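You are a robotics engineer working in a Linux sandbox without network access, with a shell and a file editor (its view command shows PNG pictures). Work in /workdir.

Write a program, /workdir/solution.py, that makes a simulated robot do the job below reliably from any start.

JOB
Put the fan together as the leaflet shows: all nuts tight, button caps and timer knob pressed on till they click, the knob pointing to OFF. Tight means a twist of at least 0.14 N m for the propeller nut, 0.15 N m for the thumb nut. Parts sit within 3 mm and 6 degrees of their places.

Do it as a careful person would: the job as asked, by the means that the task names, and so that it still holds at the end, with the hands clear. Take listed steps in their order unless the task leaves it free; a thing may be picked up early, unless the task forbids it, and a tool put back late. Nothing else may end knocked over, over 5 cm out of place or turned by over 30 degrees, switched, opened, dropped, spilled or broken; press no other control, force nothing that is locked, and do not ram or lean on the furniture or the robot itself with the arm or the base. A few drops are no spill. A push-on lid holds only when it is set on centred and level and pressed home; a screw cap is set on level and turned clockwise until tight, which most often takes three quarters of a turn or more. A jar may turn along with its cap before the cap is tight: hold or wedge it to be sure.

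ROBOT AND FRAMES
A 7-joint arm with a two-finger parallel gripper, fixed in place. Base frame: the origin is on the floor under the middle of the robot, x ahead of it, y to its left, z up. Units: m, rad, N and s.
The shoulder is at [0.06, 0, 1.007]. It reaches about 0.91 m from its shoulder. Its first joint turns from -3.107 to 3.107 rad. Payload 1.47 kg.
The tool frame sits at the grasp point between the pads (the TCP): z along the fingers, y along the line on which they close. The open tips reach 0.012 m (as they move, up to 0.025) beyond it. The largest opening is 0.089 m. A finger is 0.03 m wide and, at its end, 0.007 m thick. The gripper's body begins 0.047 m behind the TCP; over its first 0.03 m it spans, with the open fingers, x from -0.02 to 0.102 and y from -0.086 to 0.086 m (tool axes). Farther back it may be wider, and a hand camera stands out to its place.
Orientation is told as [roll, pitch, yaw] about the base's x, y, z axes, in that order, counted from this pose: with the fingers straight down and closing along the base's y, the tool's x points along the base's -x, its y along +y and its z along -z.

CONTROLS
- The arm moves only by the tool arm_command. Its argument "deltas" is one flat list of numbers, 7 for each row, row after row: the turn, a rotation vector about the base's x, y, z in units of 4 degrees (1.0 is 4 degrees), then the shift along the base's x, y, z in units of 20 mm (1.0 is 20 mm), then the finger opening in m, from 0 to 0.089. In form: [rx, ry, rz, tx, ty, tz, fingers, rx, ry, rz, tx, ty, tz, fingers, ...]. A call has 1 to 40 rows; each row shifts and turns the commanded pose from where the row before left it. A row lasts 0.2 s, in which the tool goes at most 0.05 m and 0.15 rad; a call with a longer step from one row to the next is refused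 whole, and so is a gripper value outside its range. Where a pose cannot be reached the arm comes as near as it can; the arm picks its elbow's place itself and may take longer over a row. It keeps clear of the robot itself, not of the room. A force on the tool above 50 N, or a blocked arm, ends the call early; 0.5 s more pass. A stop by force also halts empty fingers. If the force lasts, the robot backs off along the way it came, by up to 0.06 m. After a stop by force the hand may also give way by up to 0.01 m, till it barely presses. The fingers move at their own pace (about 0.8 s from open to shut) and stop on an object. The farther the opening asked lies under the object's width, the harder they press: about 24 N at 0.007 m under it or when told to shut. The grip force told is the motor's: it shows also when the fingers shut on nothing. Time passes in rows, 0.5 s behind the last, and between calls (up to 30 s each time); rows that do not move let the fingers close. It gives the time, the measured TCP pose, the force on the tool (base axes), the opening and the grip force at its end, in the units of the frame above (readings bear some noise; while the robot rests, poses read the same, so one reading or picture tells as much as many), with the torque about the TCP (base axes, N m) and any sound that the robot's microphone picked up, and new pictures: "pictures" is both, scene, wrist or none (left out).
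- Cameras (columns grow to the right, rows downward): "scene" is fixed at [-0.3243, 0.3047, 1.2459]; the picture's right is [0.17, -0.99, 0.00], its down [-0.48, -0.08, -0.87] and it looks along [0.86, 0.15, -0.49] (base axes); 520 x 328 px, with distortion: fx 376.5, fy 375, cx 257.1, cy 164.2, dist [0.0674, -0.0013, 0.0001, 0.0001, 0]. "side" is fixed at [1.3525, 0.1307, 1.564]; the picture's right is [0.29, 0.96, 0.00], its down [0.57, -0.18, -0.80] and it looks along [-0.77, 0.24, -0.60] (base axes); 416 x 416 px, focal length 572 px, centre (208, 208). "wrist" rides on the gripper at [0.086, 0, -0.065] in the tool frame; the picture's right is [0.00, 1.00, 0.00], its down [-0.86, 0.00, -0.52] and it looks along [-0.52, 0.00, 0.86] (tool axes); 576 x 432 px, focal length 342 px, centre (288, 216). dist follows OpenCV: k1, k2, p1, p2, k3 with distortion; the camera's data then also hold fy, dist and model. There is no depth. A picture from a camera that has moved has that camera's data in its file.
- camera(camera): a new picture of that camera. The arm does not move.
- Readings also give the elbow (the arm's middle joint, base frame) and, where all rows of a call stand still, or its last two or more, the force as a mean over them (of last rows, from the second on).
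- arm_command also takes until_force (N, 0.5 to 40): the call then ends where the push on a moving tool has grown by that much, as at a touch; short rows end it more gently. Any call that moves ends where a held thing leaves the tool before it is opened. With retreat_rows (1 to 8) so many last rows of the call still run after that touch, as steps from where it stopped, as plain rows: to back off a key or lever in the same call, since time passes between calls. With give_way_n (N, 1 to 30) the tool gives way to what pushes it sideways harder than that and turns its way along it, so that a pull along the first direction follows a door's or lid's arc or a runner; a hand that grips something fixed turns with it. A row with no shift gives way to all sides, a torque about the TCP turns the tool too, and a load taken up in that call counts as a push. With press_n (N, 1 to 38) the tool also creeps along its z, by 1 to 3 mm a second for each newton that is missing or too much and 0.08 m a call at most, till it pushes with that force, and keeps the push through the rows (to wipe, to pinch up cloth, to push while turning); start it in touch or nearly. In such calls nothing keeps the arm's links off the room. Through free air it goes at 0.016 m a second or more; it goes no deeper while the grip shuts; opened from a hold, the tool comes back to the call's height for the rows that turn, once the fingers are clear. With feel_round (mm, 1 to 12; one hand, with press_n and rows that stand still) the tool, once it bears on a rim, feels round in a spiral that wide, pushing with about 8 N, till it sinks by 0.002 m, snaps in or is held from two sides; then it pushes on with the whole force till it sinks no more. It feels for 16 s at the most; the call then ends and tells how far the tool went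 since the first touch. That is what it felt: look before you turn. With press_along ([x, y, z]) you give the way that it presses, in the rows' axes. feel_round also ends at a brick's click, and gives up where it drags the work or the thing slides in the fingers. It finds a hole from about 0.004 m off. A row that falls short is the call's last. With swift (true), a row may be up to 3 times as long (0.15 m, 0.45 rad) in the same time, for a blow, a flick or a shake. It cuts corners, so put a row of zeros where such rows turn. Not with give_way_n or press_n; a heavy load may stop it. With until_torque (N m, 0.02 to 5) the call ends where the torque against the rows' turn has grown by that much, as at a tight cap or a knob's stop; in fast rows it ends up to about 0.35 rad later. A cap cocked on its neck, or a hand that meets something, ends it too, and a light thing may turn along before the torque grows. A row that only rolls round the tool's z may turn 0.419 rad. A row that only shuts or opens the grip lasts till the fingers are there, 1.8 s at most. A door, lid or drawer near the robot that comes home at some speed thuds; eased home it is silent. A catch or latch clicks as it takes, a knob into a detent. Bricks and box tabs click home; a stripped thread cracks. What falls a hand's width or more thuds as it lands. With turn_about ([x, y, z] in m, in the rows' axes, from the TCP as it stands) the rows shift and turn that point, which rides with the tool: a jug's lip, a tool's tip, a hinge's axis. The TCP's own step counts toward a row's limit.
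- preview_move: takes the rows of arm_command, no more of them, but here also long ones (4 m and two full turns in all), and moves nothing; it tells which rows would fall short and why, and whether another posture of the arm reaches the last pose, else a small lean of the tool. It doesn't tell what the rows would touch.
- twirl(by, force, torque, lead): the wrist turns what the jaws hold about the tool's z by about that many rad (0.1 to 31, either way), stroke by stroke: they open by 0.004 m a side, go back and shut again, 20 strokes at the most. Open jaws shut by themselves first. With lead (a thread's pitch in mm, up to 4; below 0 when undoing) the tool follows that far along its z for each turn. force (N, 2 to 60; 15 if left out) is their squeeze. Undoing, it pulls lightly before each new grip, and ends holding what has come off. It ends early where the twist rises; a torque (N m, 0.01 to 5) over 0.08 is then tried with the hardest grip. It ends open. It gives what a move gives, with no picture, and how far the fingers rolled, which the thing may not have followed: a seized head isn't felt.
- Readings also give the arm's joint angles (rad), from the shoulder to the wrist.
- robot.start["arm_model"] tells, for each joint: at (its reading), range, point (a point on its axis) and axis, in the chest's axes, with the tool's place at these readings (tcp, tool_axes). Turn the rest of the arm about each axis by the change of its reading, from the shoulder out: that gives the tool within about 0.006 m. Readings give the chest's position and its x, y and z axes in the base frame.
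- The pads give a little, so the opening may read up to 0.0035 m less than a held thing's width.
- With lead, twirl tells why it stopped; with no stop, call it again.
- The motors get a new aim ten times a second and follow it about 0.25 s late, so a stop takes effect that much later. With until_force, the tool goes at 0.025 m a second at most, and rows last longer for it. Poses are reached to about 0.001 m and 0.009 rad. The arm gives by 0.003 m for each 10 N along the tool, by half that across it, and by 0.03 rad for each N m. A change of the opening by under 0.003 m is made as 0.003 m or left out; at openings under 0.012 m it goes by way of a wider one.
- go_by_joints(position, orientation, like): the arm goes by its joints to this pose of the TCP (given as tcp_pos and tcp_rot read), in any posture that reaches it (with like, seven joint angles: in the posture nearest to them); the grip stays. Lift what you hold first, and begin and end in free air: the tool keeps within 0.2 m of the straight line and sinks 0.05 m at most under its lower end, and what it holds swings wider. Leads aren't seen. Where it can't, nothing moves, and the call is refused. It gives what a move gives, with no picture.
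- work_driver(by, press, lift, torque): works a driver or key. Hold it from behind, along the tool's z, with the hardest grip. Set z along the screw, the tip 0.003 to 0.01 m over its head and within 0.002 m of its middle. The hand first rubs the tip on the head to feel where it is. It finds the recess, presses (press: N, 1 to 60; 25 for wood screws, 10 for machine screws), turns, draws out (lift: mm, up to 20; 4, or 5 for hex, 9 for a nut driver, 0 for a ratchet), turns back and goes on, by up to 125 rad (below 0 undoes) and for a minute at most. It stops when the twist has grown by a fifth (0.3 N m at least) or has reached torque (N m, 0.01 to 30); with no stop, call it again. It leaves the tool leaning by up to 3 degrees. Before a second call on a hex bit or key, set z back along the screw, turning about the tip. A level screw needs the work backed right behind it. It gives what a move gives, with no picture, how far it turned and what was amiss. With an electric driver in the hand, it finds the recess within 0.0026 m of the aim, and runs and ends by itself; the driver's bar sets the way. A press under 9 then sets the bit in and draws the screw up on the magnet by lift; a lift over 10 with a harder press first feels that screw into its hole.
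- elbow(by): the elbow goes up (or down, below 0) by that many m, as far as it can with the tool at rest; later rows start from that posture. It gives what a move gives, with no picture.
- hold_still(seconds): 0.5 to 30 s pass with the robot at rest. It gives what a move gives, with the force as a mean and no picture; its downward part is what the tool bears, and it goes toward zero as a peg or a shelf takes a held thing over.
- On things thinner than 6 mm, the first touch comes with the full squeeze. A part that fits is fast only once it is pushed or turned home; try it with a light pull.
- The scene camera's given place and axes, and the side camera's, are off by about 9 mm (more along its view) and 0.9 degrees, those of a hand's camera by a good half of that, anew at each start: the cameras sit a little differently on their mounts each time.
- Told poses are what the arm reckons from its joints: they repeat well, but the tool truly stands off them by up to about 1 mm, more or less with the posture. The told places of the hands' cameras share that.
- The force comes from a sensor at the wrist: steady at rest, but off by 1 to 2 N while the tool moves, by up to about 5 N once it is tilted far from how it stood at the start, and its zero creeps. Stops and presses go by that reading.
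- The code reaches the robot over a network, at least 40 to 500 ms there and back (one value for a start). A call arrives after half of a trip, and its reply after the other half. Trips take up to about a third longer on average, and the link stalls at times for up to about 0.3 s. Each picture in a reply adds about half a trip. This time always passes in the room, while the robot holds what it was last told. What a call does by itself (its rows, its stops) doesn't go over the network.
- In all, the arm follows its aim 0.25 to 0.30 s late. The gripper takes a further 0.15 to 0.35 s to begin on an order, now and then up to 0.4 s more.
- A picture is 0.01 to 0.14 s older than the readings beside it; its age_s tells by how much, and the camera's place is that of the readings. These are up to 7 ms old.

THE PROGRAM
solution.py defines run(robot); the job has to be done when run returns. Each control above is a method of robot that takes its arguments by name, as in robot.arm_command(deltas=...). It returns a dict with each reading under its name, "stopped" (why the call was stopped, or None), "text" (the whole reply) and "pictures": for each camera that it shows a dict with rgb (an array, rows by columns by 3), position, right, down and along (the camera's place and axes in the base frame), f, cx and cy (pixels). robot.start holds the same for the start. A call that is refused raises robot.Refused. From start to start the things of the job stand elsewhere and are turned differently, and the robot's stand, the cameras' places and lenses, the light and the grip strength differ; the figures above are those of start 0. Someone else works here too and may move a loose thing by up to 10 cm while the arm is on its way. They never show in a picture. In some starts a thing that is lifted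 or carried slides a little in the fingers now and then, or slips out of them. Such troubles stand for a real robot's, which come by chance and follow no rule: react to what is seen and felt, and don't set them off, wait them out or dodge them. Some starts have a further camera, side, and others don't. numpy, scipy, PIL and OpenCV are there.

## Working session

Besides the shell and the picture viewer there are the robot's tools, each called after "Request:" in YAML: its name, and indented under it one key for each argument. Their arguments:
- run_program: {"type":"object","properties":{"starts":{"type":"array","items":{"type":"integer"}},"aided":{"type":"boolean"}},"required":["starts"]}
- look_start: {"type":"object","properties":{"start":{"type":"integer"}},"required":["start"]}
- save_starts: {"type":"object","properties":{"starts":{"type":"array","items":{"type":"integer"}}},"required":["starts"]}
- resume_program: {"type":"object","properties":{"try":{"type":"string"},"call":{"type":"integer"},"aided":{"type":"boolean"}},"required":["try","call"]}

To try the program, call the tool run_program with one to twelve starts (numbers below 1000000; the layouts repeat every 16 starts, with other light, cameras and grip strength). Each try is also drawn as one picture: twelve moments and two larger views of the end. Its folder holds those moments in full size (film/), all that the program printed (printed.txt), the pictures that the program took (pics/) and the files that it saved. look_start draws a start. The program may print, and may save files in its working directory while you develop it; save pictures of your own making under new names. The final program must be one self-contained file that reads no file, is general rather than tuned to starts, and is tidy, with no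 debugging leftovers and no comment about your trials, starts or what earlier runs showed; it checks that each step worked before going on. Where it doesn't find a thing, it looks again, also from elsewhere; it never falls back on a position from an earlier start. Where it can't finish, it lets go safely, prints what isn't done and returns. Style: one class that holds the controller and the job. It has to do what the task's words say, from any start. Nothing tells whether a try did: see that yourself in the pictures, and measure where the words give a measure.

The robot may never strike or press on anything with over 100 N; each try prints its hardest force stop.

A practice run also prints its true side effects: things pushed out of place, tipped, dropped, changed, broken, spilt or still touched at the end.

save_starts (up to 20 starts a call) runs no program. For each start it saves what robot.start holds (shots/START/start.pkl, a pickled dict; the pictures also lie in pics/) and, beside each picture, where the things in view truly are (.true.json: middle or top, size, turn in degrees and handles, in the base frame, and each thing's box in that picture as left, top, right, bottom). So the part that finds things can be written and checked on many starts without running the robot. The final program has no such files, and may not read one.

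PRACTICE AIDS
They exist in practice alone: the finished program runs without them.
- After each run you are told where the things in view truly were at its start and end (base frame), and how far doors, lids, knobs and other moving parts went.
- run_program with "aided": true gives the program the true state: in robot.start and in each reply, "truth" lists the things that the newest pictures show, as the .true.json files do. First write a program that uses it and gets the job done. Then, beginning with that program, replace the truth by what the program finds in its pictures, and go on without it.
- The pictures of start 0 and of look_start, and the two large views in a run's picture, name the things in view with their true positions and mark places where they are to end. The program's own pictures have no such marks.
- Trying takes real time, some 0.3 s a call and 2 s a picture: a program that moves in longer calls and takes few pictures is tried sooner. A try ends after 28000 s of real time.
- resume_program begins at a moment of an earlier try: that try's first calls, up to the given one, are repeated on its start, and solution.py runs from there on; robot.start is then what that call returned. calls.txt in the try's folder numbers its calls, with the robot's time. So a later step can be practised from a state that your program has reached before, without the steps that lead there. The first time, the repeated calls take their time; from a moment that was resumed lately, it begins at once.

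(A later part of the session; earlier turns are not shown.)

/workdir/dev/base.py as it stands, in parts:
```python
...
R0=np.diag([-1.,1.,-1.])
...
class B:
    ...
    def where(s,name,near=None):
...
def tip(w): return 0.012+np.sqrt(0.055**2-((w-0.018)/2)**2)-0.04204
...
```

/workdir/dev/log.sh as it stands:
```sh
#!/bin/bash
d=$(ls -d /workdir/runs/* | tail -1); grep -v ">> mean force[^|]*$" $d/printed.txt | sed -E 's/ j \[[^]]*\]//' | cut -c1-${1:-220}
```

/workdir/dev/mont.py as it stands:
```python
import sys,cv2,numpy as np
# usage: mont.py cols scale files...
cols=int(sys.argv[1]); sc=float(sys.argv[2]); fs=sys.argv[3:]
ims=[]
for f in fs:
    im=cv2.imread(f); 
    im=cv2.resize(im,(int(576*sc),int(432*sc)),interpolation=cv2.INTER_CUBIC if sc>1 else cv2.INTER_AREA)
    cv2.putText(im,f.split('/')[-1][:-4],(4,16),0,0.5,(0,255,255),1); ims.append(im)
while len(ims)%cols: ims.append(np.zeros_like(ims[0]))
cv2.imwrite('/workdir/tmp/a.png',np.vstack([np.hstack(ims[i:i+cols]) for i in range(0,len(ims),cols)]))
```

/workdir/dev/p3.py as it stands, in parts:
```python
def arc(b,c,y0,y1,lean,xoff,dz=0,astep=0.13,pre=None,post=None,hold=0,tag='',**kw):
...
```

```bash
cd /workdir; dev/log.sh 200 | head -90;  python3 dev/mont.py 3 0.9 runs/020_start0/my_t?.png
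```

```text
 t 471.1 p [0.2141, 0.4926, 0.8489] r [-0.012, 0.021, -1.698] F [-0.1, 0.4, 0.0] T [-0.06, -0.03, 0.0] op 0.0396 0.1  
 t 472.1 p [0.2143, 0.4923, 0.8988] r [-0.011, 0.021, -1.697] F [0.4, 0.4, 0.5] T [-0.07, 0.05, 0.0] op 0.0396 0.0  
 t 473.9 p [0.1398, 0.3293, 0.8998] r [-0.002, 0.351, -1.808] F [-0.2, 0.8, 0.2] T [-0.13, -0.04, -0.01] op 0.0396 0.1  
   truth thumb nut [0.141, 0.345, 0.751] -76.0 0 [0.74, 0.762] {}
 t 475.4 p [0.14, 0.3418, 0.8347] r [-0.002, 0.349, -1.806] F [0.2, 0.3, 0.5] T [-0.07, 0.02, 0.01] op 0.0396 0.0  
 t 478.7 p [0.14, 0.3425, 0.7798] r [0.002, 0.347, -1.806] F [0.1, 0.4, 0.4] T [-0.09, 0.01, 0.0] op 0.0396 0.1  
 t 481.4 p [0.1401, 0.3421, 0.7796] r [0.002, 0.347, -1.806] F [0.1, 0.4, 0.5] T [-0.08, 0.01, 0.0] op 0.0232 23.6  
 t 483.6 p [0.1399, 0.3421, 0.9004] r [0.002, 0.347, -1.806] F [0.0, 0.6, -0.1] T [-0.09, -0.03, -0.02] op 0.0232 22.8  
 t 486.8 p [0.3573, 0.6325, 0.8956] r [0.005, 0.339, -1.163] F [0.2, 0.0, 0.0] T [0.0, 0.0, 0.01] op 0.0232 23.6  
 t 488.1 p [0.3566, 0.6322, 0.8683] r [0.004, 0.34, -1.162] F [0.2, 0.4, -0.1] T [-0.05, 0.02, 0.02] op 0.0232 23.6  
   truth thumb nut [0.356, 0.635, 0.84] -43.0 0 [0.828, 0.851] {}
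down t 492.1 p [0.3572, 0.6324, 0.8549] r [0.005, 0.343, -1.162] F [0.6, 1.3, 0.3] T [-0.01, 0.01, 0.04] op 0.0232 23.4 STOP stopped in row 15: the force on the tool changed by as much as was asked; t
   truth thumb nut [0.356, 0.635, 0.826] -43.0 0 [0.815, 0.837] {}
feel t 501.8 p [0.357, 0.631, 0.8546] r [0.009, 0.34, -1.183] F [0.6, 1.5, 0.2] T [-0.11, 0.0, 0.04] op 0.0232 23.1 STOP stopped in row 6: it sank and bears again, or is held from two sides; the comma
     >> mean force: [0.54, 0.46, 5.8] | the tool went since the first touch: [-0.0005, -0.0014, -0.0003]
   truth thumb nut [0.356, 0.634, 0.826] -45.0 0 [0.815, 0.837] {}
centre [0.35621257 0.63351909 0.82917396]
turn0 t 505.9 p [0.3527, 0.633, 0.8542] r [0.0, 0.347, -2.859] F [-3.9, -1.2, -0.2] T [-0.05, 0.04, -0.01] op 0.0232 23.5  
back t 512.0 p [0.3571, 0.6312, 0.8547] r [-0.002, 0.354, -1.159] F [0.2, 0.4, 0.1] T [-0.04, 0.01, 0.0] op 0.0239 23.5  
   truth thumb nut [0.356, 0.634, 0.826] -141.0 0 [0.815, 0.837] {}
turn1 t 516.1 p [0.3536, 0.6332, 0.8543] r [-0.005, 0.353, -2.861] F [-0.7, 3.0, 0.0] T [0.0, -0.01, -0.03] op 0.0232 22.0  
back t 521.8 p [0.3569, 0.6313, 0.8545] r [-0.005, 0.351, -1.157] F [0.1, 0.7, 0.2] T [-0.09, -0.02, -0.02] op 0.0244 21.1  
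turn2 t 525.7 p [0.3531, 0.6332, 0.854] r [0.002, 0.352, -2.861] F [-0.5, 0.0, 0.2] T [-0.03, -0.02, -0.01] op 0.0239 20.3  
back t 531.5 p [0.3572, 0.6308, 0.8545] r [0.0, 0.349, -1.157] F [0.6, 0.3, 0.1] T [-0.07, -0.01, 0.01] op 0.0248 20.5  
turn3 t 535.4 p [0.3525, 0.6331, 0.854] r [0.004, 0.349, -2.864] F [-3.2, -0.7, 0.2] T [-0.11, 0.1, -0.05] op 0.0248 20.7  
back t 541.0 p [0.3572, 0.6306, 0.8544] r [-0.002, 0.356, -1.157] F [0.1, 0.4, 0.1] T [-0.07, 0.01, 0.02] op 0.0248 21.3  
   truth thumb nut [0.356, 0.634, 0.825] -64.0 0 [0.814, 0.836] {}
turn4 t 545.3 p [0.3526, 0.6333, 0.8539] r [-0.002, 0.354, -2.863] F [-3.2, -1.6, 0.0] T [-0.06, 0.07, -0.02] op 0.0248 22.0  
back t 551.0 p [0.3572, 0.631, 0.8548] r [0.0, 0.351, -1.154] F [0.4, 0.1, 0.1] T [0.0, 0.02, 0.0] op 0.0248 21.2  
turn5 t 554.9 p [0.3525, 0.6331, 0.8544] r [0.0, 0.354, -2.859] F [-2.0, 0.1, 0.2] T [-0.06, -0.01, -0.05] op 0.0248 21.3  
back t 560.7 p [0.3572, 0.6311, 0.8548] r [0.0, 0.354, -1.159] F [-0.3, 0.2, 0.1] T [-0.07, 0.0, 0.03] op 0.0244 20.1  
turn6 t 564.6 p [0.3527, 0.6331, 0.8547] r [0.002, 0.349, -2.859] F [-0.8, 0.0, 0.2] T [-0.07, 0.05, -0.02] op 0.0239 19.6  
back t 570.8 p [0.3572, 0.6312, 0.8546] r [-0.005, 0.352, -1.155] F [0.5, 0.4, 0.2] T [-0.05, 0.06, 0.03] op 0.0232 23.6  
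   truth thumb nut [0.356, 0.634, 0.825] 2.0 0 [0.814, 0.836] {}
turn7 t 574.9 p [0.3531, 0.633, 0.8541] r [-0.002, 0.349, -2.853] F [-1.3, -0.3, -0.1] T [-0.01, -0.01, -0.02] op 0.0232 23.6  
back t 581.1 p [0.3571, 0.6311, 0.8545] r [-0.004, 0.354, -1.157] F [-0.2, 0.4, 0.2] T [-0.04, -0.06, 0.0] op 0.0239 23.8  
turn8 t 585.0 p [0.3528, 0.6333, 0.8544] r [-0.004, 0.35, -2.861] F [-2.2, -1.3, 0.4] T [-0.01, 0.2, -0.05] op 0.0232 22.1  
back t 591.4 p [0.3571, 0.6314, 0.8542] r [-0.003, 0.354, -1.157] F [0.3, 1.0, 0.1] T [-0.08, 0.01, 0.0] op 0.0244 21.2  
turn9 t 595.3 p [0.3529, 0.6331, 0.8539] r [0.0, 0.35, -2.859] F [-0.8, 1.0, 0.1] T [-0.01, -0.03, -0.01] op 0.0239 19.9  
back t 601.1 p [0.3571, 0.6311, 0.8537] r [0.0, 0.351, -1.157] F [-0.3, 0.2, 0.1] T [-0.08, -0.03, 0.0] op 0.0248 20.9  
   truth thumb nut [0.356, 0.634, 0.824] 78.0 0 [0.813, 0.835] {}
turn10 t 605.2 p [0.3528, 0.6331, 0.8537] r [0.002, 0.351, -2.859] F [-3.1, -0.8, 0.1] T [-0.07, 0.01, -0.01] op 0.0244 20.8  
back t 611.0 p [0.3569, 0.6312, 0.8547] r [0.0, 0.353, -1.154] F [0.0, 1.0, 0.5] T [-0.05, -0.06, -0.01] op 0.0248 22.2  
turn11 t 614.9 p [0.3531, 0.6333, 0.8544] r [-0.002, 0.351, -2.855] F [-0.5, 0.3, 0.5] T [-0.02, 0.06, -0.01] op 0.0248 22.3  
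back t 620.4 p [0.3573, 0.631, 0.8539] r [0.002, 0.351, -1.152] F [-1.3, -0.2, -0.2] T [-0.14, -0.01, 0.03] op 0.0248 22.0  
turn12 t 624.3 p [0.353, 0.6332, 0.8535] r [0.002, 0.349, -2.857] F [-0.7, -0.2, 0.1] T [-0.09, 0.03, -0.04] op 0.0248 21.4  
back t 630.1 p [0.3574, 0.6312, 0.8542] r [0.0, 0.353, -1.159] F [0.3, 1.2, -0.2] T [-0.1, -0.03, 0.01] op 0.0244 20.0  
   truth thumb nut [0.356, 0.634, 0.823] 145.0 0 [0.812, 0.834] {}
turn13 t 634.4 p [0.353, 0.6332, 0.8541] r [-0.001, 0.353, -2.861] F [-0.4, 0.2, 0.1] T [-0.07, -0.05, -0.02] op 0.0244 20.4  
back t 640.7 p [0.3573, 0.6309, 0.854] r [-0.003, 0.352, -1.159] F [0.2, 0.9, 0.0] T [-0.09, 0.04, 0.04] op 0.0232 23.3  
turn14 t 644.6 p [0.3525, 0.6334, 0.8538] r [0.0, 0.354, -2.861] F [-1.8, 0.2, -0.1] T [-0.11, -0.04, -0.06] op 0.0232 23.7  
back t 651.0 p [0.3572, 0.6315, 0.8549] r [-0.002, 0.351, -1.163] F [0.2, 0.9, -0.3] T [-0.08, -0.01, 0.01] op 0.0239 23.5  
turn15 t 654.9 p [0.3529, 0.6332, 0.8544] r [0.0, 0.351, -2.853] F [-0.7, 0.3, 0.1] T [-0.04, -0.02, -0.07] op 0.0232 22.6  
back t 660.5 p [0.3572, 0.6311, 0.8547] r [-0.003, 0.356, -1.162] F [0.4, 1.2, 0.2] T [-0.04, -0.02, -0.01] op 0.0239 21.1  
   truth thumb nut [0.356, 0.634, 0.823] -142.0 0 [0.812, 0.834] {}
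turn16 t 664.6 p [0.3532, 0.6334, 0.8543] r [-0.002, 0.354, -2.861] F [-1.5, 0.7, 0.2] T [-0.01, -0.07, -0.04] op 0.0232 19.9  
back t 670.5 p [0.3575, 0.6306, 0.8542] r [-0.003, 0.349, -1.157] F [-0.5, 0.5, 0.0] T [-0.11, -0.07, 0.0] op 0.0239 20.8  
turn17 t 675.0 p [0.3534, 0.6332, 0.8538] r [-0.004, 0.354, -2.857] F [-0.8, 0.4, 0.0] T [-0.05, -0.1, -0.05] op 0.0232 23.7  
back t 681.1 p [0.3572, 0.6311, 0.8544] r [-0.002, 0.349, -1.155] F [-0.3, 0.3, 0.3] T [-0.05, -0.07, -0.02] op 0.0239 23.3  
turn18 t 685.0 p [0.3532, 0.6333, 0.8541] r [-0.002, 0.349, -2.858] F [-0.7, 0.3, 0.2] T [-0.09, -0.04, -0.07] op 0.0237 22.3  
back t 690.7 p [0.3572, 0.6306, 0.8545] r [0.0, 0.353, -1.155] F [-0.2, 0.8, 0.2] T [-0.09, -0.09, -0.01] op 0.0244 21.2  
   truth thumb nut [0.356, 0.634, 0.822] -55.0 0 [0.811, 0.833] {}
turn19 t 694.9 p [0.3529, 0.6331, 0.8544] r [-0.001, 0.348, -2.861] F [-3.8, -1.1, 0.2] T [-0.1, 0.05, -0.03] op 0.0244 20.4  
back t 700.7 p [0.3572, 0.6306, 0.8543] r [-0.003, 0.353, -1.159] F [-1.1, -0.3, -0.3] T [-0.04, -0.03, 0.0] op 0.0248 20.4  
turn20 t 704.6 p [0.3526, 0.633, 0.8538] r [-0.002, 0.353, -2.861] F [-3.3, -1.3, 0.2] T [-0.07, 0.01, -0.01] op 0.0248 20.1  
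back t 710.1 p [0.357, 0.6315, 0.8541] r [0.0, 0.356, -1.158] F [0.9, 1.0, -0.1] T [-0.04, -0.04, 0.0] op 0.0248 21.2  
turn21 t 714.8 p [0.3534, 0.6331, 0.8538] r [-0.002, 0.349, -2.861] F [-0.7, 0.8, -0.1] T [-0.04, -0.08, -0.01] op 0.0248 21.2  
back t 720.4 p [0.3572, 0.6311, 0.855] r [0.002, 0.352, -1.154] F [-2.0, -0.1, 0.2] T [-0.07, 0.01, 0.0] op 0.0244 20.3  
   truth thumb nut [0.356, 0.634, 0.821] 12.0 0 [0.81, 0.832] {}
turn22 t 723.7 p [0.3539, 0.6321, 0.8554] r [-0.005, 0.351, -2.424] F [-1.1, -0.6, -0.2] T [-0.02, 0.01, 0.0] op 0.0237 18.6 STOP stopped in row 12: the torque grew by the amount asked; the commanded 
   truth thumb nut [0.356, 0.634, 0.821] -66.0 0 [0.81, 0.832] {}
   truth fan housing [0.312, 0.563, 0.781] 0.0 0 [0.74, 0.823] {}
```

View /workdir/tmp/a.png

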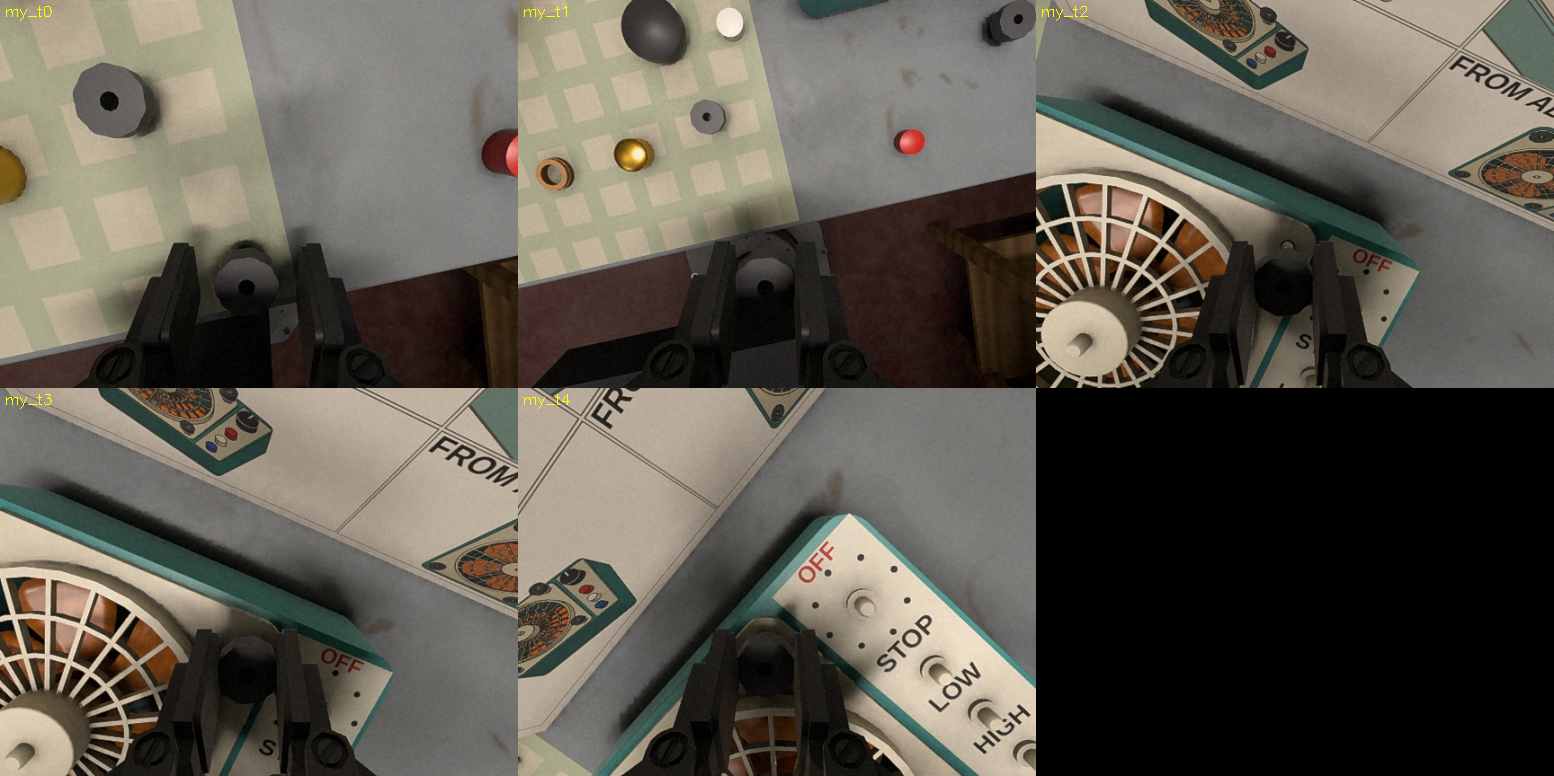

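```bash
cd /workdir; tail -4 runs/020_start0/calls.txt; sed '/^def run/,$d' dev/p3.py > dev/arc.py; cat > dev/p4.py <<'EOF'
def run(robot):
    b=B(robot); b.g=0.015
    L=0.35; XO=-0.006
    c=b.p+b.R@R0@np.array([XO,0,tip(0.025)]); y=b.last['tcp_rot'][2]
    for k in range(14):
        o=arc(b,c,y,y-0.025,L,XO,hold=2,tag=f'step{k}'); y-=0.025
        b.where('thumb nut')
        if 'heard' in o['text']: break
EOF
cat dev/base.py dev/arc.py dev/p4.py > solution.py
```

```text
206 723.7 s arm_command
207 723.8 s camera
208 724.0 s camera
209 724.3 s camera
```

Request:
resume_program:
  try: "020_start0"
  call: 206
  aided: true

```text
start 0: the program ran to its end; ended at 755 s after 28 calls; force stops 0; side effects: fan nut0 is still touched; picture: runs/021_start0/film.png
truly, at the start (base frame, m): shaft spacer middle [0.297, 0.386, 0.745], turned 95.0 degrees; orange propeller middle [0.645, 0.419, 0.75], turned 39.0 degrees; front grille middle [0.55, 0.613, 0.757], turned 0.0 degrees; propeller nut middle [0.393, 0.44, 0.748], turned -11.0 degrees; thumb nut middle [0.141, 0.345, 0.751], turned -76.0 degrees; thumb nut middle [0.112, 0.423, 0.751], turned -170.0 degrees; thumb nut middle [0.336, 0.437, 0.751], turned 101.0 degrees; thumb nut middle [0.193, 0.384, 0.751], turned 174.0 degrees; red button cap middle [0.257, 0.37, 0.747], turned -173.0 degrees; white button cap middle [0.144, 0.483, 0.747], turned 65.0 degrees; blue button cap middle [0.469, 0.465, 0.747], turned 134.0 degrees; timer knob middle [0.438, 0.382, 0.749], turned 83.0 degrees; fan housing middle [0.313, 0.565, 0.781], turned 0.0 degrees; filler cap middle [0.045, 0.41, 0.748], turned 0.0 degrees; smoke cap middle [0.09, 0.49, 0.754], turned 0.0 degrees
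truly, at the end (base frame, m): orange propeller middle [0.283, 0.562, 0.788], turned 39.0 degrees; front grille middle [0.284, 0.559, 0.823], turned -1.0 degrees; propeller nut middle [0.284, 0.559, 0.806], turned 18.0 degrees; thumb nut middle [0.356, 0.629, 0.821], turned -24.0 degrees; thumb nut middle [0.112, 0.423, 0.751], turned -170.0 degrees; thumb nut middle [0.336, 0.437, 0.751], turned 101.0 degrees; thumb nut middle [0.212, 0.489, 0.821], turned 150.0 degrees; red button cap middle [0.257, 0.37, 0.747], turned -173.0 degrees; white button cap middle [0.144, 0.483, 0.747], turned 65.0 degrees; blue button cap middle [0.469, 0.465, 0.747], turned 134.0 degrees; timer knob middle [0.438, 0.382, 0.749], turned 83.0 degrees; fan housing middle [0.312, 0.559, 0.781], turned -1.0 degrees; leaflet middle [0.384, 0.795, 0.873], turned 0.0 degrees; glass chimney middle [0.095, 0.63, 0.802], turned 0.0 degrees; smoke cap middle [0.09, 0.49, 0.754], turned 0.0 degrees; filler cap middle [0.045, 0.41, 0.748], turned 0.0 degrees
32] {}
step5 t 742.4 p [0.3533, 0.6289, 0.8475] r [-0.003, 0.353, -2.95] F [1.6, -2.0, 3.7] T [0.04, 0.04, -0.06] op 0.0232 19.2 j [1.45, 0.79, -0.34, 1.37, -0.08, 0.83, 1.08]  
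     >> mean force: [1.65, -1.29, 3.44]
   truth thumb nut [0.356, 0.629, 0.821] -12.0 0 [0.81, 0.832] {}
step6 t 743.9 p [0.3529, 0.629, 0.8476] r [-0.005, 0.353, -2.977] F [1.8, -1.6, 2.9] T [0.03, 0.0, -0.04] op 0.0232 19.1 j [1.46, 0.8, -0.35, 1.36, -0.08, 0.84, 1.11]  
     >> mean force: [1.5, -1.95, 3.27]
   truth thumb nut [0.356, 0.629, 0.821] -14.0 0 [0.81, 0.832] {}
step7 t 745.5 p [0.353, 0.6291, 0.8476] r [-0.003, 0.351, -3.0] F [2.0, -1.4, 3.4] T [0.05, 0.06, -0.04] op 0.0232 19.7 j [1.46, 0.81, -0.35, 1.34, -0.07, 0.86, 1.13]  
     >> mean force: [1.93, -1.2, 3.32]
   truth thumb nut [0.356, 0.629, 0.821] -15.0 0 [0.81, 0.832] {}
step8 t 747.0 p [0.3529, 0.6291, 0.8475] r [-0.004, 0.352, -3.028] F [1.8, -1.6, 3.3] T [-0.07, -0.03, -0.05] op 0.0232 19.3 j [1.48, 0.82, -0.39, 1.33, -0.04, 0.87, 1.15]  
     >> mean force: [1.48, -2.36, 3.69]
   truth thumb nut [0.356, 0.629, 0.821] -17.0 0 [0.81, 0.832] {}
step9 t 748.6 p [0.3528, 0.6292, 0.8475] r [-0.005, 0.354, -3.049] F [1.3, -1.6, 3.4] T [0.04, -0.13, -0.03] op 0.0232 19.3 j [1.49, 0.82, -0.39, 1.32, -0.04, 0.88, 1.16]  
     >> mean force: [1.39, -1.68, 3.39]
   truth thumb nut [0.356, 0.629, 0.821] -18.0 0 [0.81, 0.832] {}
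step10 t 750.1 p [0.3528, 0.6293, 0.8475] r [-0.003, 0.353, -3.08] F [1.0, -2.7, 3.9] T [0.0, 0.02, -0.02] op 0.0232 19.2 j [1.49, 0.83, -0.4, 1.3, -0.04, 0.91, 1.19]  
     >> mean force: [1.46, -1.86, 3.09]
   truth thumb nut [0.356, 0.629, 0.821] -20.0 0 [0.81, 0.832] {}
step11 t 751.6 p [0.3528, 0.6294, 0.8475] r [0.0, 0.35, -3.098] F [1.9, -1.1, 3.2] T [-0.01, -0.01, -0.04] op 0.0232 18.9 j [1.49, 0.84, -0.4, 1.28, -0.04, 0.93, 1.21]  
     >> mean force: [1.8, -1.14, 3.36]
   truth thumb nut [0.356, 0.629, 0.821] -21.0 0 [0.81, 0.832] {}
step12 t 753.2 p [0.3526, 0.6295, 0.8475] r [-0.003, 0.354, -3.129] F [1.2, -2.3, 4.1] T [-0.06, -0.05, -0.07] op 0.0232 19.1 j [1.5, 0.85, -0.41, 1.27, -0.03, 0.94, 1.24]  
     >> mean force: [1.48, -1.98, 3.63]
   truth thumb nut [0.356, 0.629, 0.821] -23.0 0 [0.81, 0.832] {}
step13 t 754.7 p [0.3527, 0.6295, 0.8475] r [-0.004, 0.352, 3.131] F [2.0, -0.5, 3.0] T [-0.03, -0.05, -0.02] op 0.0232 19.2 j [1.49, 0.86, -0.41, 1.25, -0.03, 0.95, 1.26]  
     >> mean force: [1.67, -1.4, 3.25]
   truth thumb nut [0.356, 0.629, 0.821] -24.0 0 [0.81, 0.832] {}
```

```bash
cd /workdir; dev/log.sh 200 | head -90
```

```text
step0 t 734.6 p [0.3536, 0.6286, 0.8477] r [-0.004, 0.347, -2.829] F [0.7, -0.8, 2.8] T [0.07, -0.02, -0.04] op 0.0232 18.8  
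   truth thumb nut [0.356, 0.629, 0.821] -6.0 0 [0.81, 0.832] {}
step1 t 736.2 p [0.3536, 0.6287, 0.8477] r [-0.005, 0.347, -2.854] F [0.8, -1.6, 3.0] T [0.01, -0.1, -0.02] op 0.0232 18.4  
   truth thumb nut [0.356, 0.629, 0.821] -7.0 0 [0.81, 0.832] {}
step2 t 737.7 p [0.3536, 0.6288, 0.8476] r [-0.002, 0.347, -2.878] F [1.7, -1.4, 2.8] T [0.02, 0.04, -0.03] op 0.0232 18.9  
   truth thumb nut [0.356, 0.629, 0.821] -9.0 0 [0.81, 0.832] {}
step3 t 739.3 p [0.3535, 0.6288, 0.8476] r [-0.003, 0.349, -2.903] F [1.3, -1.7, 3.2] T [-0.02, 0.0, -0.04] op 0.0232 19.1  
   truth thumb nut [0.356, 0.629, 0.821] -10.0 0 [0.81, 0.832] {}
step4 t 740.8 p [0.3534, 0.6289, 0.8476] r [-0.004, 0.351, -2.925] F [1.2, -1.1, 3.7] T [-0.15, -0.14, -0.08] op 0.0232 19.4  
   truth thumb nut [0.356, 0.629, 0.821] -11.0 0 [0.81, 0.832] {}
step5 t 742.4 p [0.3533, 0.6289, 0.8475] r [-0.003, 0.353, -2.95] F [1.6, -2.0, 3.7] T [0.04, 0.04, -0.06] op 0.0232 19.2  
   truth thumb nut [0.356, 0.629, 0.821] -12.0 0 [0.81, 0.832] {}
step6 t 743.9 p [0.3529, 0.629, 0.8476] r [-0.005, 0.353, -2.977] F [1.8, -1.6, 2.9] T [0.03, 0.0, -0.04] op 0.0232 19.1  
   truth thumb nut [0.356, 0.629, 0.821] -14.0 0 [0.81, 0.832] {}
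step7 t 745.5 p [0.353, 0.6291, 0.8476] r [-0.003, 0.351, -3.0] F [2.0, -1.4, 3.4] T [0.05, 0.06, -0.04] op 0.0232 19.7  
   truth thumb nut [0.356, 0.629, 0.821] -15.0 0 [0.81, 0.832] {}
step8 t 747.0 p [0.3529, 0.6291, 0.8475] r [-0.004, 0.352, -3.028] F [1.8, -1.6, 3.3] T [-0.07, -0.03, -0.05] op 0.0232 19.3  
   truth thumb nut [0.356, 0.629, 0.821] -17.0 0 [0.81, 0.832] {}
step9 t 748.6 p [0.3528, 0.6292, 0.8475] r [-0.005, 0.354, -3.049] F [1.3, -1.6, 3.4] T [0.04, -0.13, -0.03] op 0.0232 19.3  
   truth thumb nut [0.356, 0.629, 0.821] -18.0 0 [0.81, 0.832] {}
step10 t 750.1 p [0.3528, 0.6293, 0.8475] r [-0.003, 0.353, -3.08] F [1.0, -2.7, 3.9] T [0.0, 0.02, -0.02] op 0.0232 19.2  
   truth thumb nut [0.356, 0.629, 0.821] -20.0 0 [0.81, 0.832] {}
step11 t 751.6 p [0.3528, 0.6294, 0.8475] r [0.0, 0.35, -3.098] F [1.9, -1.1, 3.2] T [-0.01, -0.01, -0.04] op 0.0232 18.9  
   truth thumb nut [0.356, 0.629, 0.821] -21.0 0 [0.81, 0.832] {}
step12 t 753.2 p [0.3526, 0.6295, 0.8475] r [-0.003, 0.354, -3.129] F [1.2, -2.3, 4.1] T [-0.06, -0.05, -0.07] op 0.0232 19.1  
   truth thumb nut [0.356, 0.629, 0.821] -23.0 0 [0.81, 0.832] {}
step13 t 754.7 p [0.3527, 0.6295, 0.8475] r [-0.004, 0.352, 3.131] F [2.0, -0.5, 3.0] T [-0.03, -0.05, -0.02] op 0.0232 19.2  
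   truth thumb nut [0.356, 0.629, 0.821] -24.0 0 [0.81, 0.832] {}
```

```bash
cd /workdir; cat > dev/p4.py <<'EOF'
def run(robot):
    b=B(robot); b.g=0.015
    L=0.35; XO=-0.006
    t=b.where('thumb nut'); c=np.array([t['centre'][0],t['centre'][1],0.8245]); y=b.last['tcp_rot'][2]
    yc=np.arctan2(c[1],c[0]-0.06)-np.pi; A=0.85
    for k in range(8):
        arc(b,c,y,yc+A,L,XO,pre=0.034,post=0.015,hold=2,tag='back')
        o=arc(b,c,yc+A,yc-A,L,XO,astep=0.06,hold=2,tag=f'turn{k}',until_torque=0.08); y=b.last['tcp_rot'][2]; b.where('thumb nut')
        if o['stopped']: break
    arc(b,c,y,yc+A,L,XO,pre=0.034,post=0.015,hold=2,tag='back'); y=yc+A
    for k in range(22):
        o=arc(b,c,y,y-0.03,L,XO,hold=3,tag=f'step{k}'); y-=0.03
        b.where('thumb nut')
        if 'heard' in o['text']: break
    b.where('fan housing')
EOF
cat dev/base.py dev/arc.py dev/p4.py > solution.py
```

```text
(no output)
```

Request:
resume_program:
  try: "020_start0"
  call: 206
  aided: true

```text
start 0: the program ran to its end; ended at 788 s after 50 calls; force stops 0; side effects: fan nut0 is still touched; picture: runs/022_start0/film.png
truly, at the start (base frame, m): shaft spacer middle [0.297, 0.386, 0.745], turned 95.0 degrees; orange propeller middle [0.645, 0.419, 0.75], turned 39.0 degrees; front grille middle [0.55, 0.613, 0.757], turned 0.0 degrees; propeller nut middle [0.393, 0.44, 0.748], turned -11.0 degrees; thumb nut middle [0.141, 0.345, 0.751], turned -76.0 degrees; thumb nut middle [0.112, 0.423, 0.751], turned -170.0 degrees; thumb nut middle [0.336, 0.437, 0.751], turned 101.0 degrees; thumb nut middle [0.193, 0.384, 0.751], turned 174.0 degrees; red button cap middle [0.257, 0.37, 0.747], turned -173.0 degrees; white button cap middle [0.144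, 0.483, 0.747], turned 65.0 degrees; blue button cap middle [0.469, 0.465, 0.747], turned 134.0 degrees; timer knob middle [0.438, 0.382, 0.749], turned 83.0 degrees; fan housing middle [0.313, 0.565, 0.781], turned 0.0 degrees; filler cap middle [0.045, 0.41, 0.748], turned 0.0 degrees; smoke cap middle [0.09, 0.49, 0.754], turned 0.0 degrees
truly, at the end (base frame, m): orange propeller middle [0.283, 0.562, 0.788], turned 39.0 degrees; front grille middle [0.284, 0.559, 0.823], turned -1.0 degrees; propeller nut middle [0.284, 0.559, 0.806], turned 18.0 degrees; thumb nut middle [0.356, 0.629, 0.821], turned -80.0 degrees; thumb nut middle [0.112, 0.423, 0.751], turned -170.0 degrees; thumb nut middle [0.336, 0.437, 0.751], turned 101.0 degrees; thumb nut middle [0.212, 0.489, 0.821], turned 150.0 degrees; red button cap middle [0.257, 0.37, 0.747], turned -173.0 degrees; white button cap middle [0.144, 0.483, 0.747], turned 65.0 degrees; blue button cap middle [0.469, 0.465, 0.747], turned 134.0 degrees; timer knob middle [0.438, 0.382, 0.749], turned 83.0 degrees; fan housing middle [0.311, 0.559, 0.781], turned -1.0 degrees; leaflet middle [0.384, 0.795, 0.873], turned 0.0 degrees; glass chimney middle [0.095, 0.63, 0.802], turned 0.0 degrees; smoke cap middle [0.09, 0.49, 0.754], turned 0.0 degrees; filler cap middle [0.045, 0.41, 0.748], turned 0.0 degrees
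, 0.6, 0.1] T [-0.03, -0.05, 0.09] op 0.0232 19.5 j [0.88, 0.69, 0.28, 1.54, -0.02, 0.62, -0.49]  
     >> mean force: [0.18, 0.43, 0.01]
   truth thumb nut [0.356, 0.629, 0.821] -68.0 0 [0.81, 0.832] {}
step14 t 774.1 p [0.3555, 0.6258, 0.8494] r [0.002, 0.349, -1.599] F [0.0, 0.9, -0.2] T [-0.11, -0.09, 0.08] op 0.0232 19.1 j [0.89, 0.69, 0.27, 1.55, -0.02, 0.61, -0.46]  
     >> mean force: [0.06, 0.75, 0.09]
   truth thumb nut [0.356, 0.629, 0.821] -69.0 0 [0.81, 0.832] {}
step15 t 775.9 p [0.3554, 0.6259, 0.8497] r [0.001, 0.349, -1.633] F [0.0, 0.9, 0.0] T [-0.04, -0.09, 0.09] op 0.0232 19.3 j [0.9, 0.68, 0.25, 1.56, -0.02, 0.6, -0.42]  
     >> mean force: [-0.02, 0.97, 0.02]
   truth thumb nut [0.356, 0.629, 0.821] -71.0 0 [0.81, 0.832] {}
step16 t 777.6 p [0.3554, 0.626, 0.8497] r [0.002, 0.347, -1.656] F [-2.2, -0.3, 0.0] T [-0.07, -0.02, 0.07] op 0.0232 19.3 j [0.91, 0.68, 0.24, 1.56, -0.02, 0.59, -0.39]  
     >> mean force: [-1.72, -0.52, 0.21]
   truth thumb nut [0.356, 0.629, 0.821] -72.0 0 [0.81, 0.832] {}
step17 t 780.1 p [0.3553, 0.6259, 0.8497] r [-0.002, 0.347, -1.695] F [-0.5, 0.5, 0.0] T [-0.02, 0.02, 0.05] op 0.0232 19.6 j [0.93, 0.68, 0.22, 1.56, -0.02, 0.59, -0.35]  
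     >> mean force: [-0.85, 0.94, -0.15]
   truth thumb nut [0.356, 0.629, 0.821] -74.0 0 [0.81, 0.832] {}
step18 t 781.9 p [0.3553, 0.626, 0.8497] r [-0.004, 0.347, -1.717] F [-0.5, -0.2, -0.1] T [-0.17, -0.06, 0.16] op 0.0232 19.9 j [0.94, 0.67, 0.21, 1.57, -0.03, 0.58, -0.33]  
     >> mean force: [-0.17, 0.15, -0.06]
   truth thumb nut [0.356, 0.629, 0.821] -75.0 0 [0.81, 0.832] {}
step19 t 783.6 p [0.3551, 0.626, 0.8497] r [-0.002, 0.348, -1.751] F [0.2, 0.2, -0.1] T [-0.01, 0.09, 0.13] op 0.0232 19.1 j [0.95, 0.67, 0.2, 1.57, -0.03, 0.58, -0.28]  
     >> mean force: [0.06, -0.14, 0.04]
   truth thumb nut [0.356, 0.629, 0.821] -77.0 0 [0.81, 0.832] {}
step20 t 785.4 p [0.3551, 0.6261, 0.8498] r [-0.005, 0.346, -1.782] F [0.1, 0.1, 0.1] T [-0.04, 0.05, 0.14] op 0.0232 19.4 j [0.96, 0.67, 0.18, 1.57, -0.03, 0.58, -0.25]  
     >> mean force: [0.01, -0.11, 0.12]
   truth thumb nut [0.356, 0.629, 0.821] -79.0 0 [0.81, 0.832] {}
step21 t 787.1 p [0.3549, 0.6261, 0.8498] r [0.002, 0.347, -1.812] F [0.0, 0.3, 0.1] T [-0.14, -0.15, 0.21] op 0.0232 19.1 j [0.98, 0.67, 0.16, 1.58, -0.04, 0.57, -0.21]  
     >> mean force: [0.15, -0.08, 0.02]
   truth thumb nut [0.356, 0.629, 0.821] -80.0 0 [0.81, 0.832] {}
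   truth fan housing [0.311, 0.559, 0.781] -1.0 0 [0.74, 0.823] {}
```

```bash
cd /workdir; dev/log.sh 200 | head -90
```

```text
   truth thumb nut [0.356, 0.629, 0.821] -4.0 0 [0.81, 0.832] {}
back t 739.0 p [0.3568, 0.6269, 0.8493] r [-0.006, 0.351, -1.161] F [1.2, 1.0, -0.2] T [-0.07, 0.0, -0.03] op 0.0237 20.4  
turn0 t 743.5 p [0.3544, 0.6272, 0.8493] r [-0.002, 0.353, -2.061] F [0.9, 1.1, 0.4] T [-0.04, 0.05, -0.11] op 0.0232 23.9 STOP stopped in row 16: the torque grew by the amount asked; the commanded po
   truth thumb nut [0.356, 0.629, 0.821] -52.0 0 [0.81, 0.832] {}
back t 748.1 p [0.3571, 0.6258, 0.8495] r [-0.002, 0.347, -1.154] F [-2.0, -0.3, -0.2] T [-0.07, -0.06, -0.06] op 0.0239 21.0  
step0 t 749.6 p [0.357, 0.6258, 0.8495] r [-0.002, 0.349, -1.183] F [-0.9, 0.5, 0.0] T [-0.07, -0.01, -0.03] op 0.0239 20.4  
   truth thumb nut [0.356, 0.629, 0.821] -51.0 0 [0.81, 0.832] {}
step1 t 751.3 p [0.3569, 0.6259, 0.8495] r [-0.002, 0.349, -1.215] F [-0.2, 1.4, -0.2] T [-0.15, 0.01, 0.0] op 0.0237 20.4  
   truth thumb nut [0.356, 0.629, 0.821] -51.0 0 [0.81, 0.832] {}
step2 t 753.1 p [0.3567, 0.626, 0.8495] r [-0.003, 0.351, -1.246] F [-0.7, 0.7, 0.5] T [-0.07, 0.0, -0.05] op 0.0232 19.5  
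   truth thumb nut [0.356, 0.629, 0.821] -51.0 0 [0.81, 0.832] {}
step3 t 754.8 p [0.3567, 0.6258, 0.8495] r [-0.006, 0.349, -1.272] F [-0.8, 0.6, 0.2] T [-0.15, -0.16, 0.02] op 0.0232 19.3  
   truth thumb nut [0.356, 0.629, 0.821] -52.0 0 [0.81, 0.832] {}
step4 t 756.6 p [0.3566, 0.6258, 0.8495] r [-0.005, 0.347, -1.309] F [-0.6, -0.4, 0.5] T [-0.07, -0.09, 0.01] op 0.0232 19.1  
   truth thumb nut [0.356, 0.629, 0.821] -54.0 0 [0.81, 0.832] {}
step5 t 758.3 p [0.3564, 0.626, 0.8495] r [-0.004, 0.349, -1.334] F [-0.4, -0.1, 0.2] T [-0.08, -0.09, -0.02] op 0.0232 19.4  
   truth thumb nut [0.356, 0.629, 0.821] -55.0 0 [0.81, 0.832] {}
step6 t 760.1 p [0.3563, 0.6259, 0.8495] r [-0.002, 0.349, -1.363] F [-0.8, 0.6, 0.1] T [-0.12, -0.11, 0.05] op 0.0232 19.4  
   truth thumb nut [0.356, 0.629, 0.821] -57.0 0 [0.81, 0.832] {}
step7 t 761.8 p [0.3562, 0.6259, 0.8495] r [-0.001, 0.349, -1.394] F [0.7, 2.3, 0.0] T [-0.07, 0.01, 0.04] op 0.0232 19.4  
   truth thumb nut [0.356, 0.629, 0.821] -58.0 0 [0.81, 0.832] {}
step8 t 763.6 p [0.3561, 0.6259, 0.8495] r [-0.002, 0.349, -1.421] F [0.2, 0.6, 0.2] T [-0.11, -0.02, 0.04] op 0.0232 19.1  
   truth thumb nut [0.356, 0.629, 0.821] -60.0 0 [0.81, 0.832] {}
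step9 t 765.3 p [0.3559, 0.6258, 0.8495] r [-0.002, 0.349, -1.454] F [-0.6, 0.9, 0.0] T [-0.09, -0.1, 0.06] op 0.0232 19.3  
   truth thumb nut [0.356, 0.629, 0.821] -62.0 0 [0.81, 0.832] {}
step10 t 767.1 p [0.3559, 0.6258, 0.8494] r [-0.002, 0.347, -1.483] F [-1.3, -3.2, 0.9] T [-0.1, -0.17, 0.07] op 0.0232 19.6  
   truth thumb nut [0.356, 0.629, 0.821] -63.0 0 [0.81, 0.832] {}
step11 t 768.9 p [0.3558, 0.6257, 0.8494] r [0.0, 0.349, -1.513] F [-0.3, -1.1, 0.1] T [-0.07, -0.15, 0.01] op 0.0232 18.9  
   truth thumb nut [0.356, 0.629, 0.821] -65.0 0 [0.81, 0.832] {}
step12 t 770.6 p [0.3557, 0.6258, 0.8494] r [0.0, 0.349, -1.541] F [-0.4, 0.5, -0.1] T [-0.08, -0.04, 0.08] op 0.0232 18.3  
   truth thumb nut [0.356, 0.629, 0.821] -66.0 0 [0.81, 0.832] {}
step13 t 772.4 p [0.3556, 0.6258, 0.8494] r [0.0, 0.349, -1.576] F [0.5, 0.6, 0.1] T [-0.03, -0.05, 0.09] op 0.0232 19.5  
   truth thumb nut [0.356, 0.629, 0.821] -68.0 0 [0.81, 0.832] {}
step14 t 774.1 p [0.3555, 0.6258, 0.8494] r [0.002, 0.349, -1.599] F [0.0, 0.9, -0.2] T [-0.11, -0.09, 0.08] op 0.0232 19.1  
   truth thumb nut [0.356, 0.629, 0.821] -69.0 0 [0.81, 0.832] {}
step15 t 775.9 p [0.3554, 0.6259, 0.8497] r [0.001, 0.349, -1.633] F [0.0, 0.9, 0.0] T [-0.04, -0.09, 0.09] op 0.0232 19.3  
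   truth thumb nut [0.356, 0.629, 0.821] -71.0 0 [0.81, 0.832] {}
step16 t 777.6 p [0.3554, 0.626, 0.8497] r [0.002, 0.347, -1.656] F [-2.2, -0.3, 0.0] T [-0.07, -0.02, 0.07] op 0.0232 19.3  
   truth thumb nut [0.356, 0.629, 0.821] -72.0 0 [0.81, 0.832] {}
step17 t 780.1 p [0.3553, 0.6259, 0.8497] r [-0.002, 0.347, -1.695] F [-0.5, 0.5, 0.0] T [-0.02, 0.02, 0.05] op 0.0232 19.6  
   truth thumb nut [0.356, 0.629, 0.821] -74.0 0 [0.81, 0.832] {}
step18 t 781.9 p [0.3553, 0.626, 0.8497] r [-0.004, 0.347, -1.717] F [-0.5, -0.2, -0.1] T [-0.17, -0.06, 0.16] op 0.0232 19.9  
   truth thumb nut [0.356, 0.629, 0.821] -75.0 0 [0.81, 0.832] {}
step19 t 783.6 p [0.3551, 0.626, 0.8497] r [-0.002, 0.348, -1.751] F [0.2, 0.2, -0.1] T [-0.01, 0.09, 0.13] op 0.0232 19.1  
   truth thumb nut [0.356, 0.629, 0.821] -77.0 0 [0.81, 0.832] {}
step20 t 785.4 p [0.3551, 0.6261, 0.8498] r [-0.005, 0.346, -1.782] F [0.1, 0.1, 0.1] T [-0.04, 0.05, 0.14] op 0.0232 19.4  
   truth thumb nut [0.356, 0.629, 0.821] -79.0 0 [0.81, 0.832] {}
step21 t 787.1 p [0.3549, 0.6261, 0.8498] r [0.002, 0.347, -1.812] F [0.0, 0.3, 0.1] T [-0.14, -0.15, 0.21] op 0.0232 19.1  
   truth thumb nut [0.356, 0.629, 0.821] -80.0 0 [0.81, 0.832] {}
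   truth fan housing [0.311, 0.559, 0.781] -1.0 0 [0.74, 0.823] {}
```

```bash
cd /workdir; cat > dev/p4.py <<'EOF'
def run(robot):
    b=B(robot); b.g=0.015
    L=0.35; XO=-0.006
    c=np.array([0.356,0.629,0.8245]); y=b.last['tcp_rot'][2]
    yc=np.arctan2(c[1],c[0]-0.06)-np.pi; A=0.85
    for k in range(3):
        arc(b,c,y,yc+A,L,XO,pre=0.034,post=0.015,hold=2,tag='back')
        o=arc(b,c,yc+A,yc-A,L,XO,astep=0.13,hold=2,tag=f'turn{k}',until_torque=0.17); y=b.last['tcp_rot'][2]; b.where('thumb nut')
        if o['stopped']: break
    arc(b,c,y,yc+A,L,XO,pre=0.034,post=0.015,hold=2,tag='back'); y=yc+A
    print(robot.hold_still(seconds=1.0)['text'])
    for k in range(12):
        o=arc(b,c,y,y-0.1,L,XO,hold=2,tag=f'step{k}'); y-=0.1
        print('   ',[robot.hold_still(seconds=0.5)['ft_torque'][2] for i in range(2)])
        if k%3==2: b.where('thumb nut'); b.where('fan housing')
        if 'heard' in o['text']: break
    b.where('thumb nut'); b.where('fan housing')
EOF
cat dev/base.py dev/arc.py dev/p4.py > solution.py
```

```text
(no output)
```

Request:
resume_program:
  try: "020_start0"
  call: 206
  aided: true

```text
start 0: the program ran to its end; ended at 795 s after 51 calls; force stops 0; side effects: fan nut0 is still touched; picture: runs/023_start0/film.png
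truly, at the start (base frame, m): shaft spacer middle [0.297, 0.386, 0.745], turned 95.0 degrees; orange propeller middle [0.645, 0.419, 0.75], turned 39.0 degrees; front grille middle [0.55, 0.613, 0.757], turned 0.0 degrees; propeller nut middle [0.393, 0.44, 0.748], turned -11.0 degrees; thumb nut middle [0.141, 0.345, 0.751], turned -76.0 degrees; thumb nut middle [0.112, 0.423, 0.751], turned -170.0 degrees; thumb nut middle [0.336, 0.437, 0.751], turned 101.0 degrees; thumb nut middle [0.193, 0.384, 0.751], turned 174.0 degrees; red button cap middle [0.257, 0.37, 0.747], turned -173.0 degrees; white button cap middle [0.144, 0.483, 0.747], turned 65.0 degrees; blue button cap middle [0.469, 0.465, 0.747], turned 134.0 degrees; timer knob middle [0.438, 0.382, 0.749], turned 83.0 degrees; fan housing middle [0.313, 0.565, 0.781], turned 0.0 degrees; filler cap middle [0.045, 0.41, 0.748], turned 0.0 degrees; smoke cap middle [0.09, 0.49, 0.754], turned 0.0 degrees
truly, at the end (base frame, m): orange propeller middle [0.283, 0.562, 0.788], turned 39.0 degrees; front grille middle [0.284, 0.559, 0.823], turned -1.0 degrees; propeller nut middle [0.284, 0.559, 0.806], turned 18.0 degrees; thumb nut middle [0.356, 0.629, 0.821], turned -93.0 degrees; thumb nut middle [0.112, 0.423, 0.751], turned -170.0 degrees; thumb nut middle [0.336, 0.437, 0.751], turned 101.0 degrees; thumb nut middle [0.212, 0.489, 0.821], turned 150.0 degrees; red button cap middle [0.257, 0.37, 0.747], turned -173.0 degrees; white button cap middle [0.144, 0.483, 0.747], turned 65.0 degrees; blue button cap middle [0.469, 0.465, 0.747], turned 134.0 degrees; timer knob middle [0.438, 0.382, 0.749], turned 83.0 degrees; fan housing middle [0.311, 0.558, 0.781], turned -1.0 degrees; leaflet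 middle [0.384, 0.795, 0.873], turned 0.0 degrees; glass chimney middle [0.095, 0.63, 0.802], turned 0.0 degrees; smoke cap middle [0.09, 0.49, 0.754], turned 0.0 degrees; filler cap middle [0.045, 0.41, 0.748], turned 0.0 degrees
, -1.559] F [0.4, 3.1, 0.1] T [-0.03, 0.03, -0.1] op 0.0237 19.9 j [0.86, 0.7, 0.29, 1.54, -0.02, 0.62, -0.51]  
     >> mean force: [0.16, 2.01, 0.22]
    [-0.05, -0.06]
step4 t 765.4 p [0.3552, 0.626, 0.85] r [0.0, 0.351, -1.653] F [-0.1, 0.8, 0.4] T [-0.11, -0.02, 0.06] op 0.0232 23.7 j [0.9, 0.68, 0.25, 1.56, -0.03, 0.59, -0.4]  
     >> mean force: [0.09, 0.57, 0.44]
    [0.09, 0.03]
step5 t 769.0 p [0.3549, 0.6261, 0.85] r [0.0, 0.351, -1.747] F [-0.2, 0.7, 0.1] T [-0.13, -0.13, 0.12] op 0.0232 23.5 j [0.95, 0.67, 0.2, 1.57, -0.04, 0.57, -0.28]  
     >> mean force: [0.3, 0.68, 0.1]
    [0.13, 0.05]
   truth thumb nut [0.356, 0.629, 0.821] -77.0 0 [0.81, 0.832] {}
   truth fan housing [0.312, 0.559, 0.781] -1.0 0 [0.74, 0.823] {}
step6 t 773.1 p [0.3547, 0.6261, 0.8498] r [0.002, 0.351, -1.847] F [0.1, 0.0, 0.1] T [-0.01, 0.06, 0.14] op 0.0232 23.1 j [0.99, 0.66, 0.15, 1.58, -0.05, 0.56, -0.16]  
     >> mean force: [0.49, 0.67, 0.26]
    [0.09, 0.01]
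step7 t 776.7 p [0.3544, 0.6262, 0.8497] r [0.005, 0.352, -1.944] F [0.8, 0.0, 0.0] T [0.02, 0.03, 0.24] op 0.0232 24.0 j [1.05, 0.65, 0.1, 1.59, -0.07, 0.55, -0.03]  
     >> mean force: [0.67, 0.73, 0.16]
    [0.03, 0.15]
step8 t 780.3 p [0.3542, 0.6266, 0.8497] r [0.005, 0.352, -2.042] F [0.0, 0.5, 0.3] T [-0.17, -0.16, 0.21] op 0.0237 24.2 j [1.1, 0.65, 0.04, 1.59, -0.08, 0.55, 0.09]  
     >> mean force: [0.75, 1.08, 0.09]
    [0.15, 0.13]
   truth thumb nut [0.356, 0.629, 0.821] -92.0 0 [0.81, 0.832] {}
   truth fan housing [0.312, 0.558, 0.781] -1.0 0 [0.74, 0.823] {}
step9 t 784.4 p [0.3543, 0.6271, 0.8496] r [0.003, 0.353, -2.147] F [0.3, 2.5, 0.2] T [-0.19, -0.14, 0.16] op 0.0239 23.2 j [1.15, 0.66, -0.01, 1.58, -0.09, 0.56, 0.22]  
     >> mean force: [0.48, 1.55, 0.2]
    [0.04, 0.04]
step10 t 788.0 p [0.354, 0.6272, 0.8495] r [0.003, 0.352, -2.245] F [-0.2, 0.1, 0.4] T [-0.06, -0.08, 0.18] op 0.0248 24.3 j [1.2, 0.66, -0.06, 1.57, -0.11, 0.57, 0.34]  
     >> mean force: [0.29, 0.74, 0.33]
    [0.19, 0.11]
step11 t 791.6 p [0.3539, 0.6274, 0.8495] r [0.005, 0.352, -2.344] F [0.1, 0.8, 0.1] T [-0.13, -0.08, 0.22] op 0.0248 24.0 j [1.24, 0.67, -0.1, 1.56, -0.12, 0.59, 0.46]  
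     >> mean force: [0.3, 0.67, 0.18]
    [0.13, -0.01]
   truth thumb nut [0.356, 0.629, 0.821] -93.0 0 [0.81, 0.832] {}
   truth fan housing [0.311, 0.558, 0.781] -1.0 0 [0.74, 0.823] {}
   truth thumb nut [0.356, 0.629, 0.821] -93.0 0 [0.81, 0.832] {}
   truth fan housing [0.311, 0.558, 0.781] -1.0 0 [0.74, 0.823] {}
```

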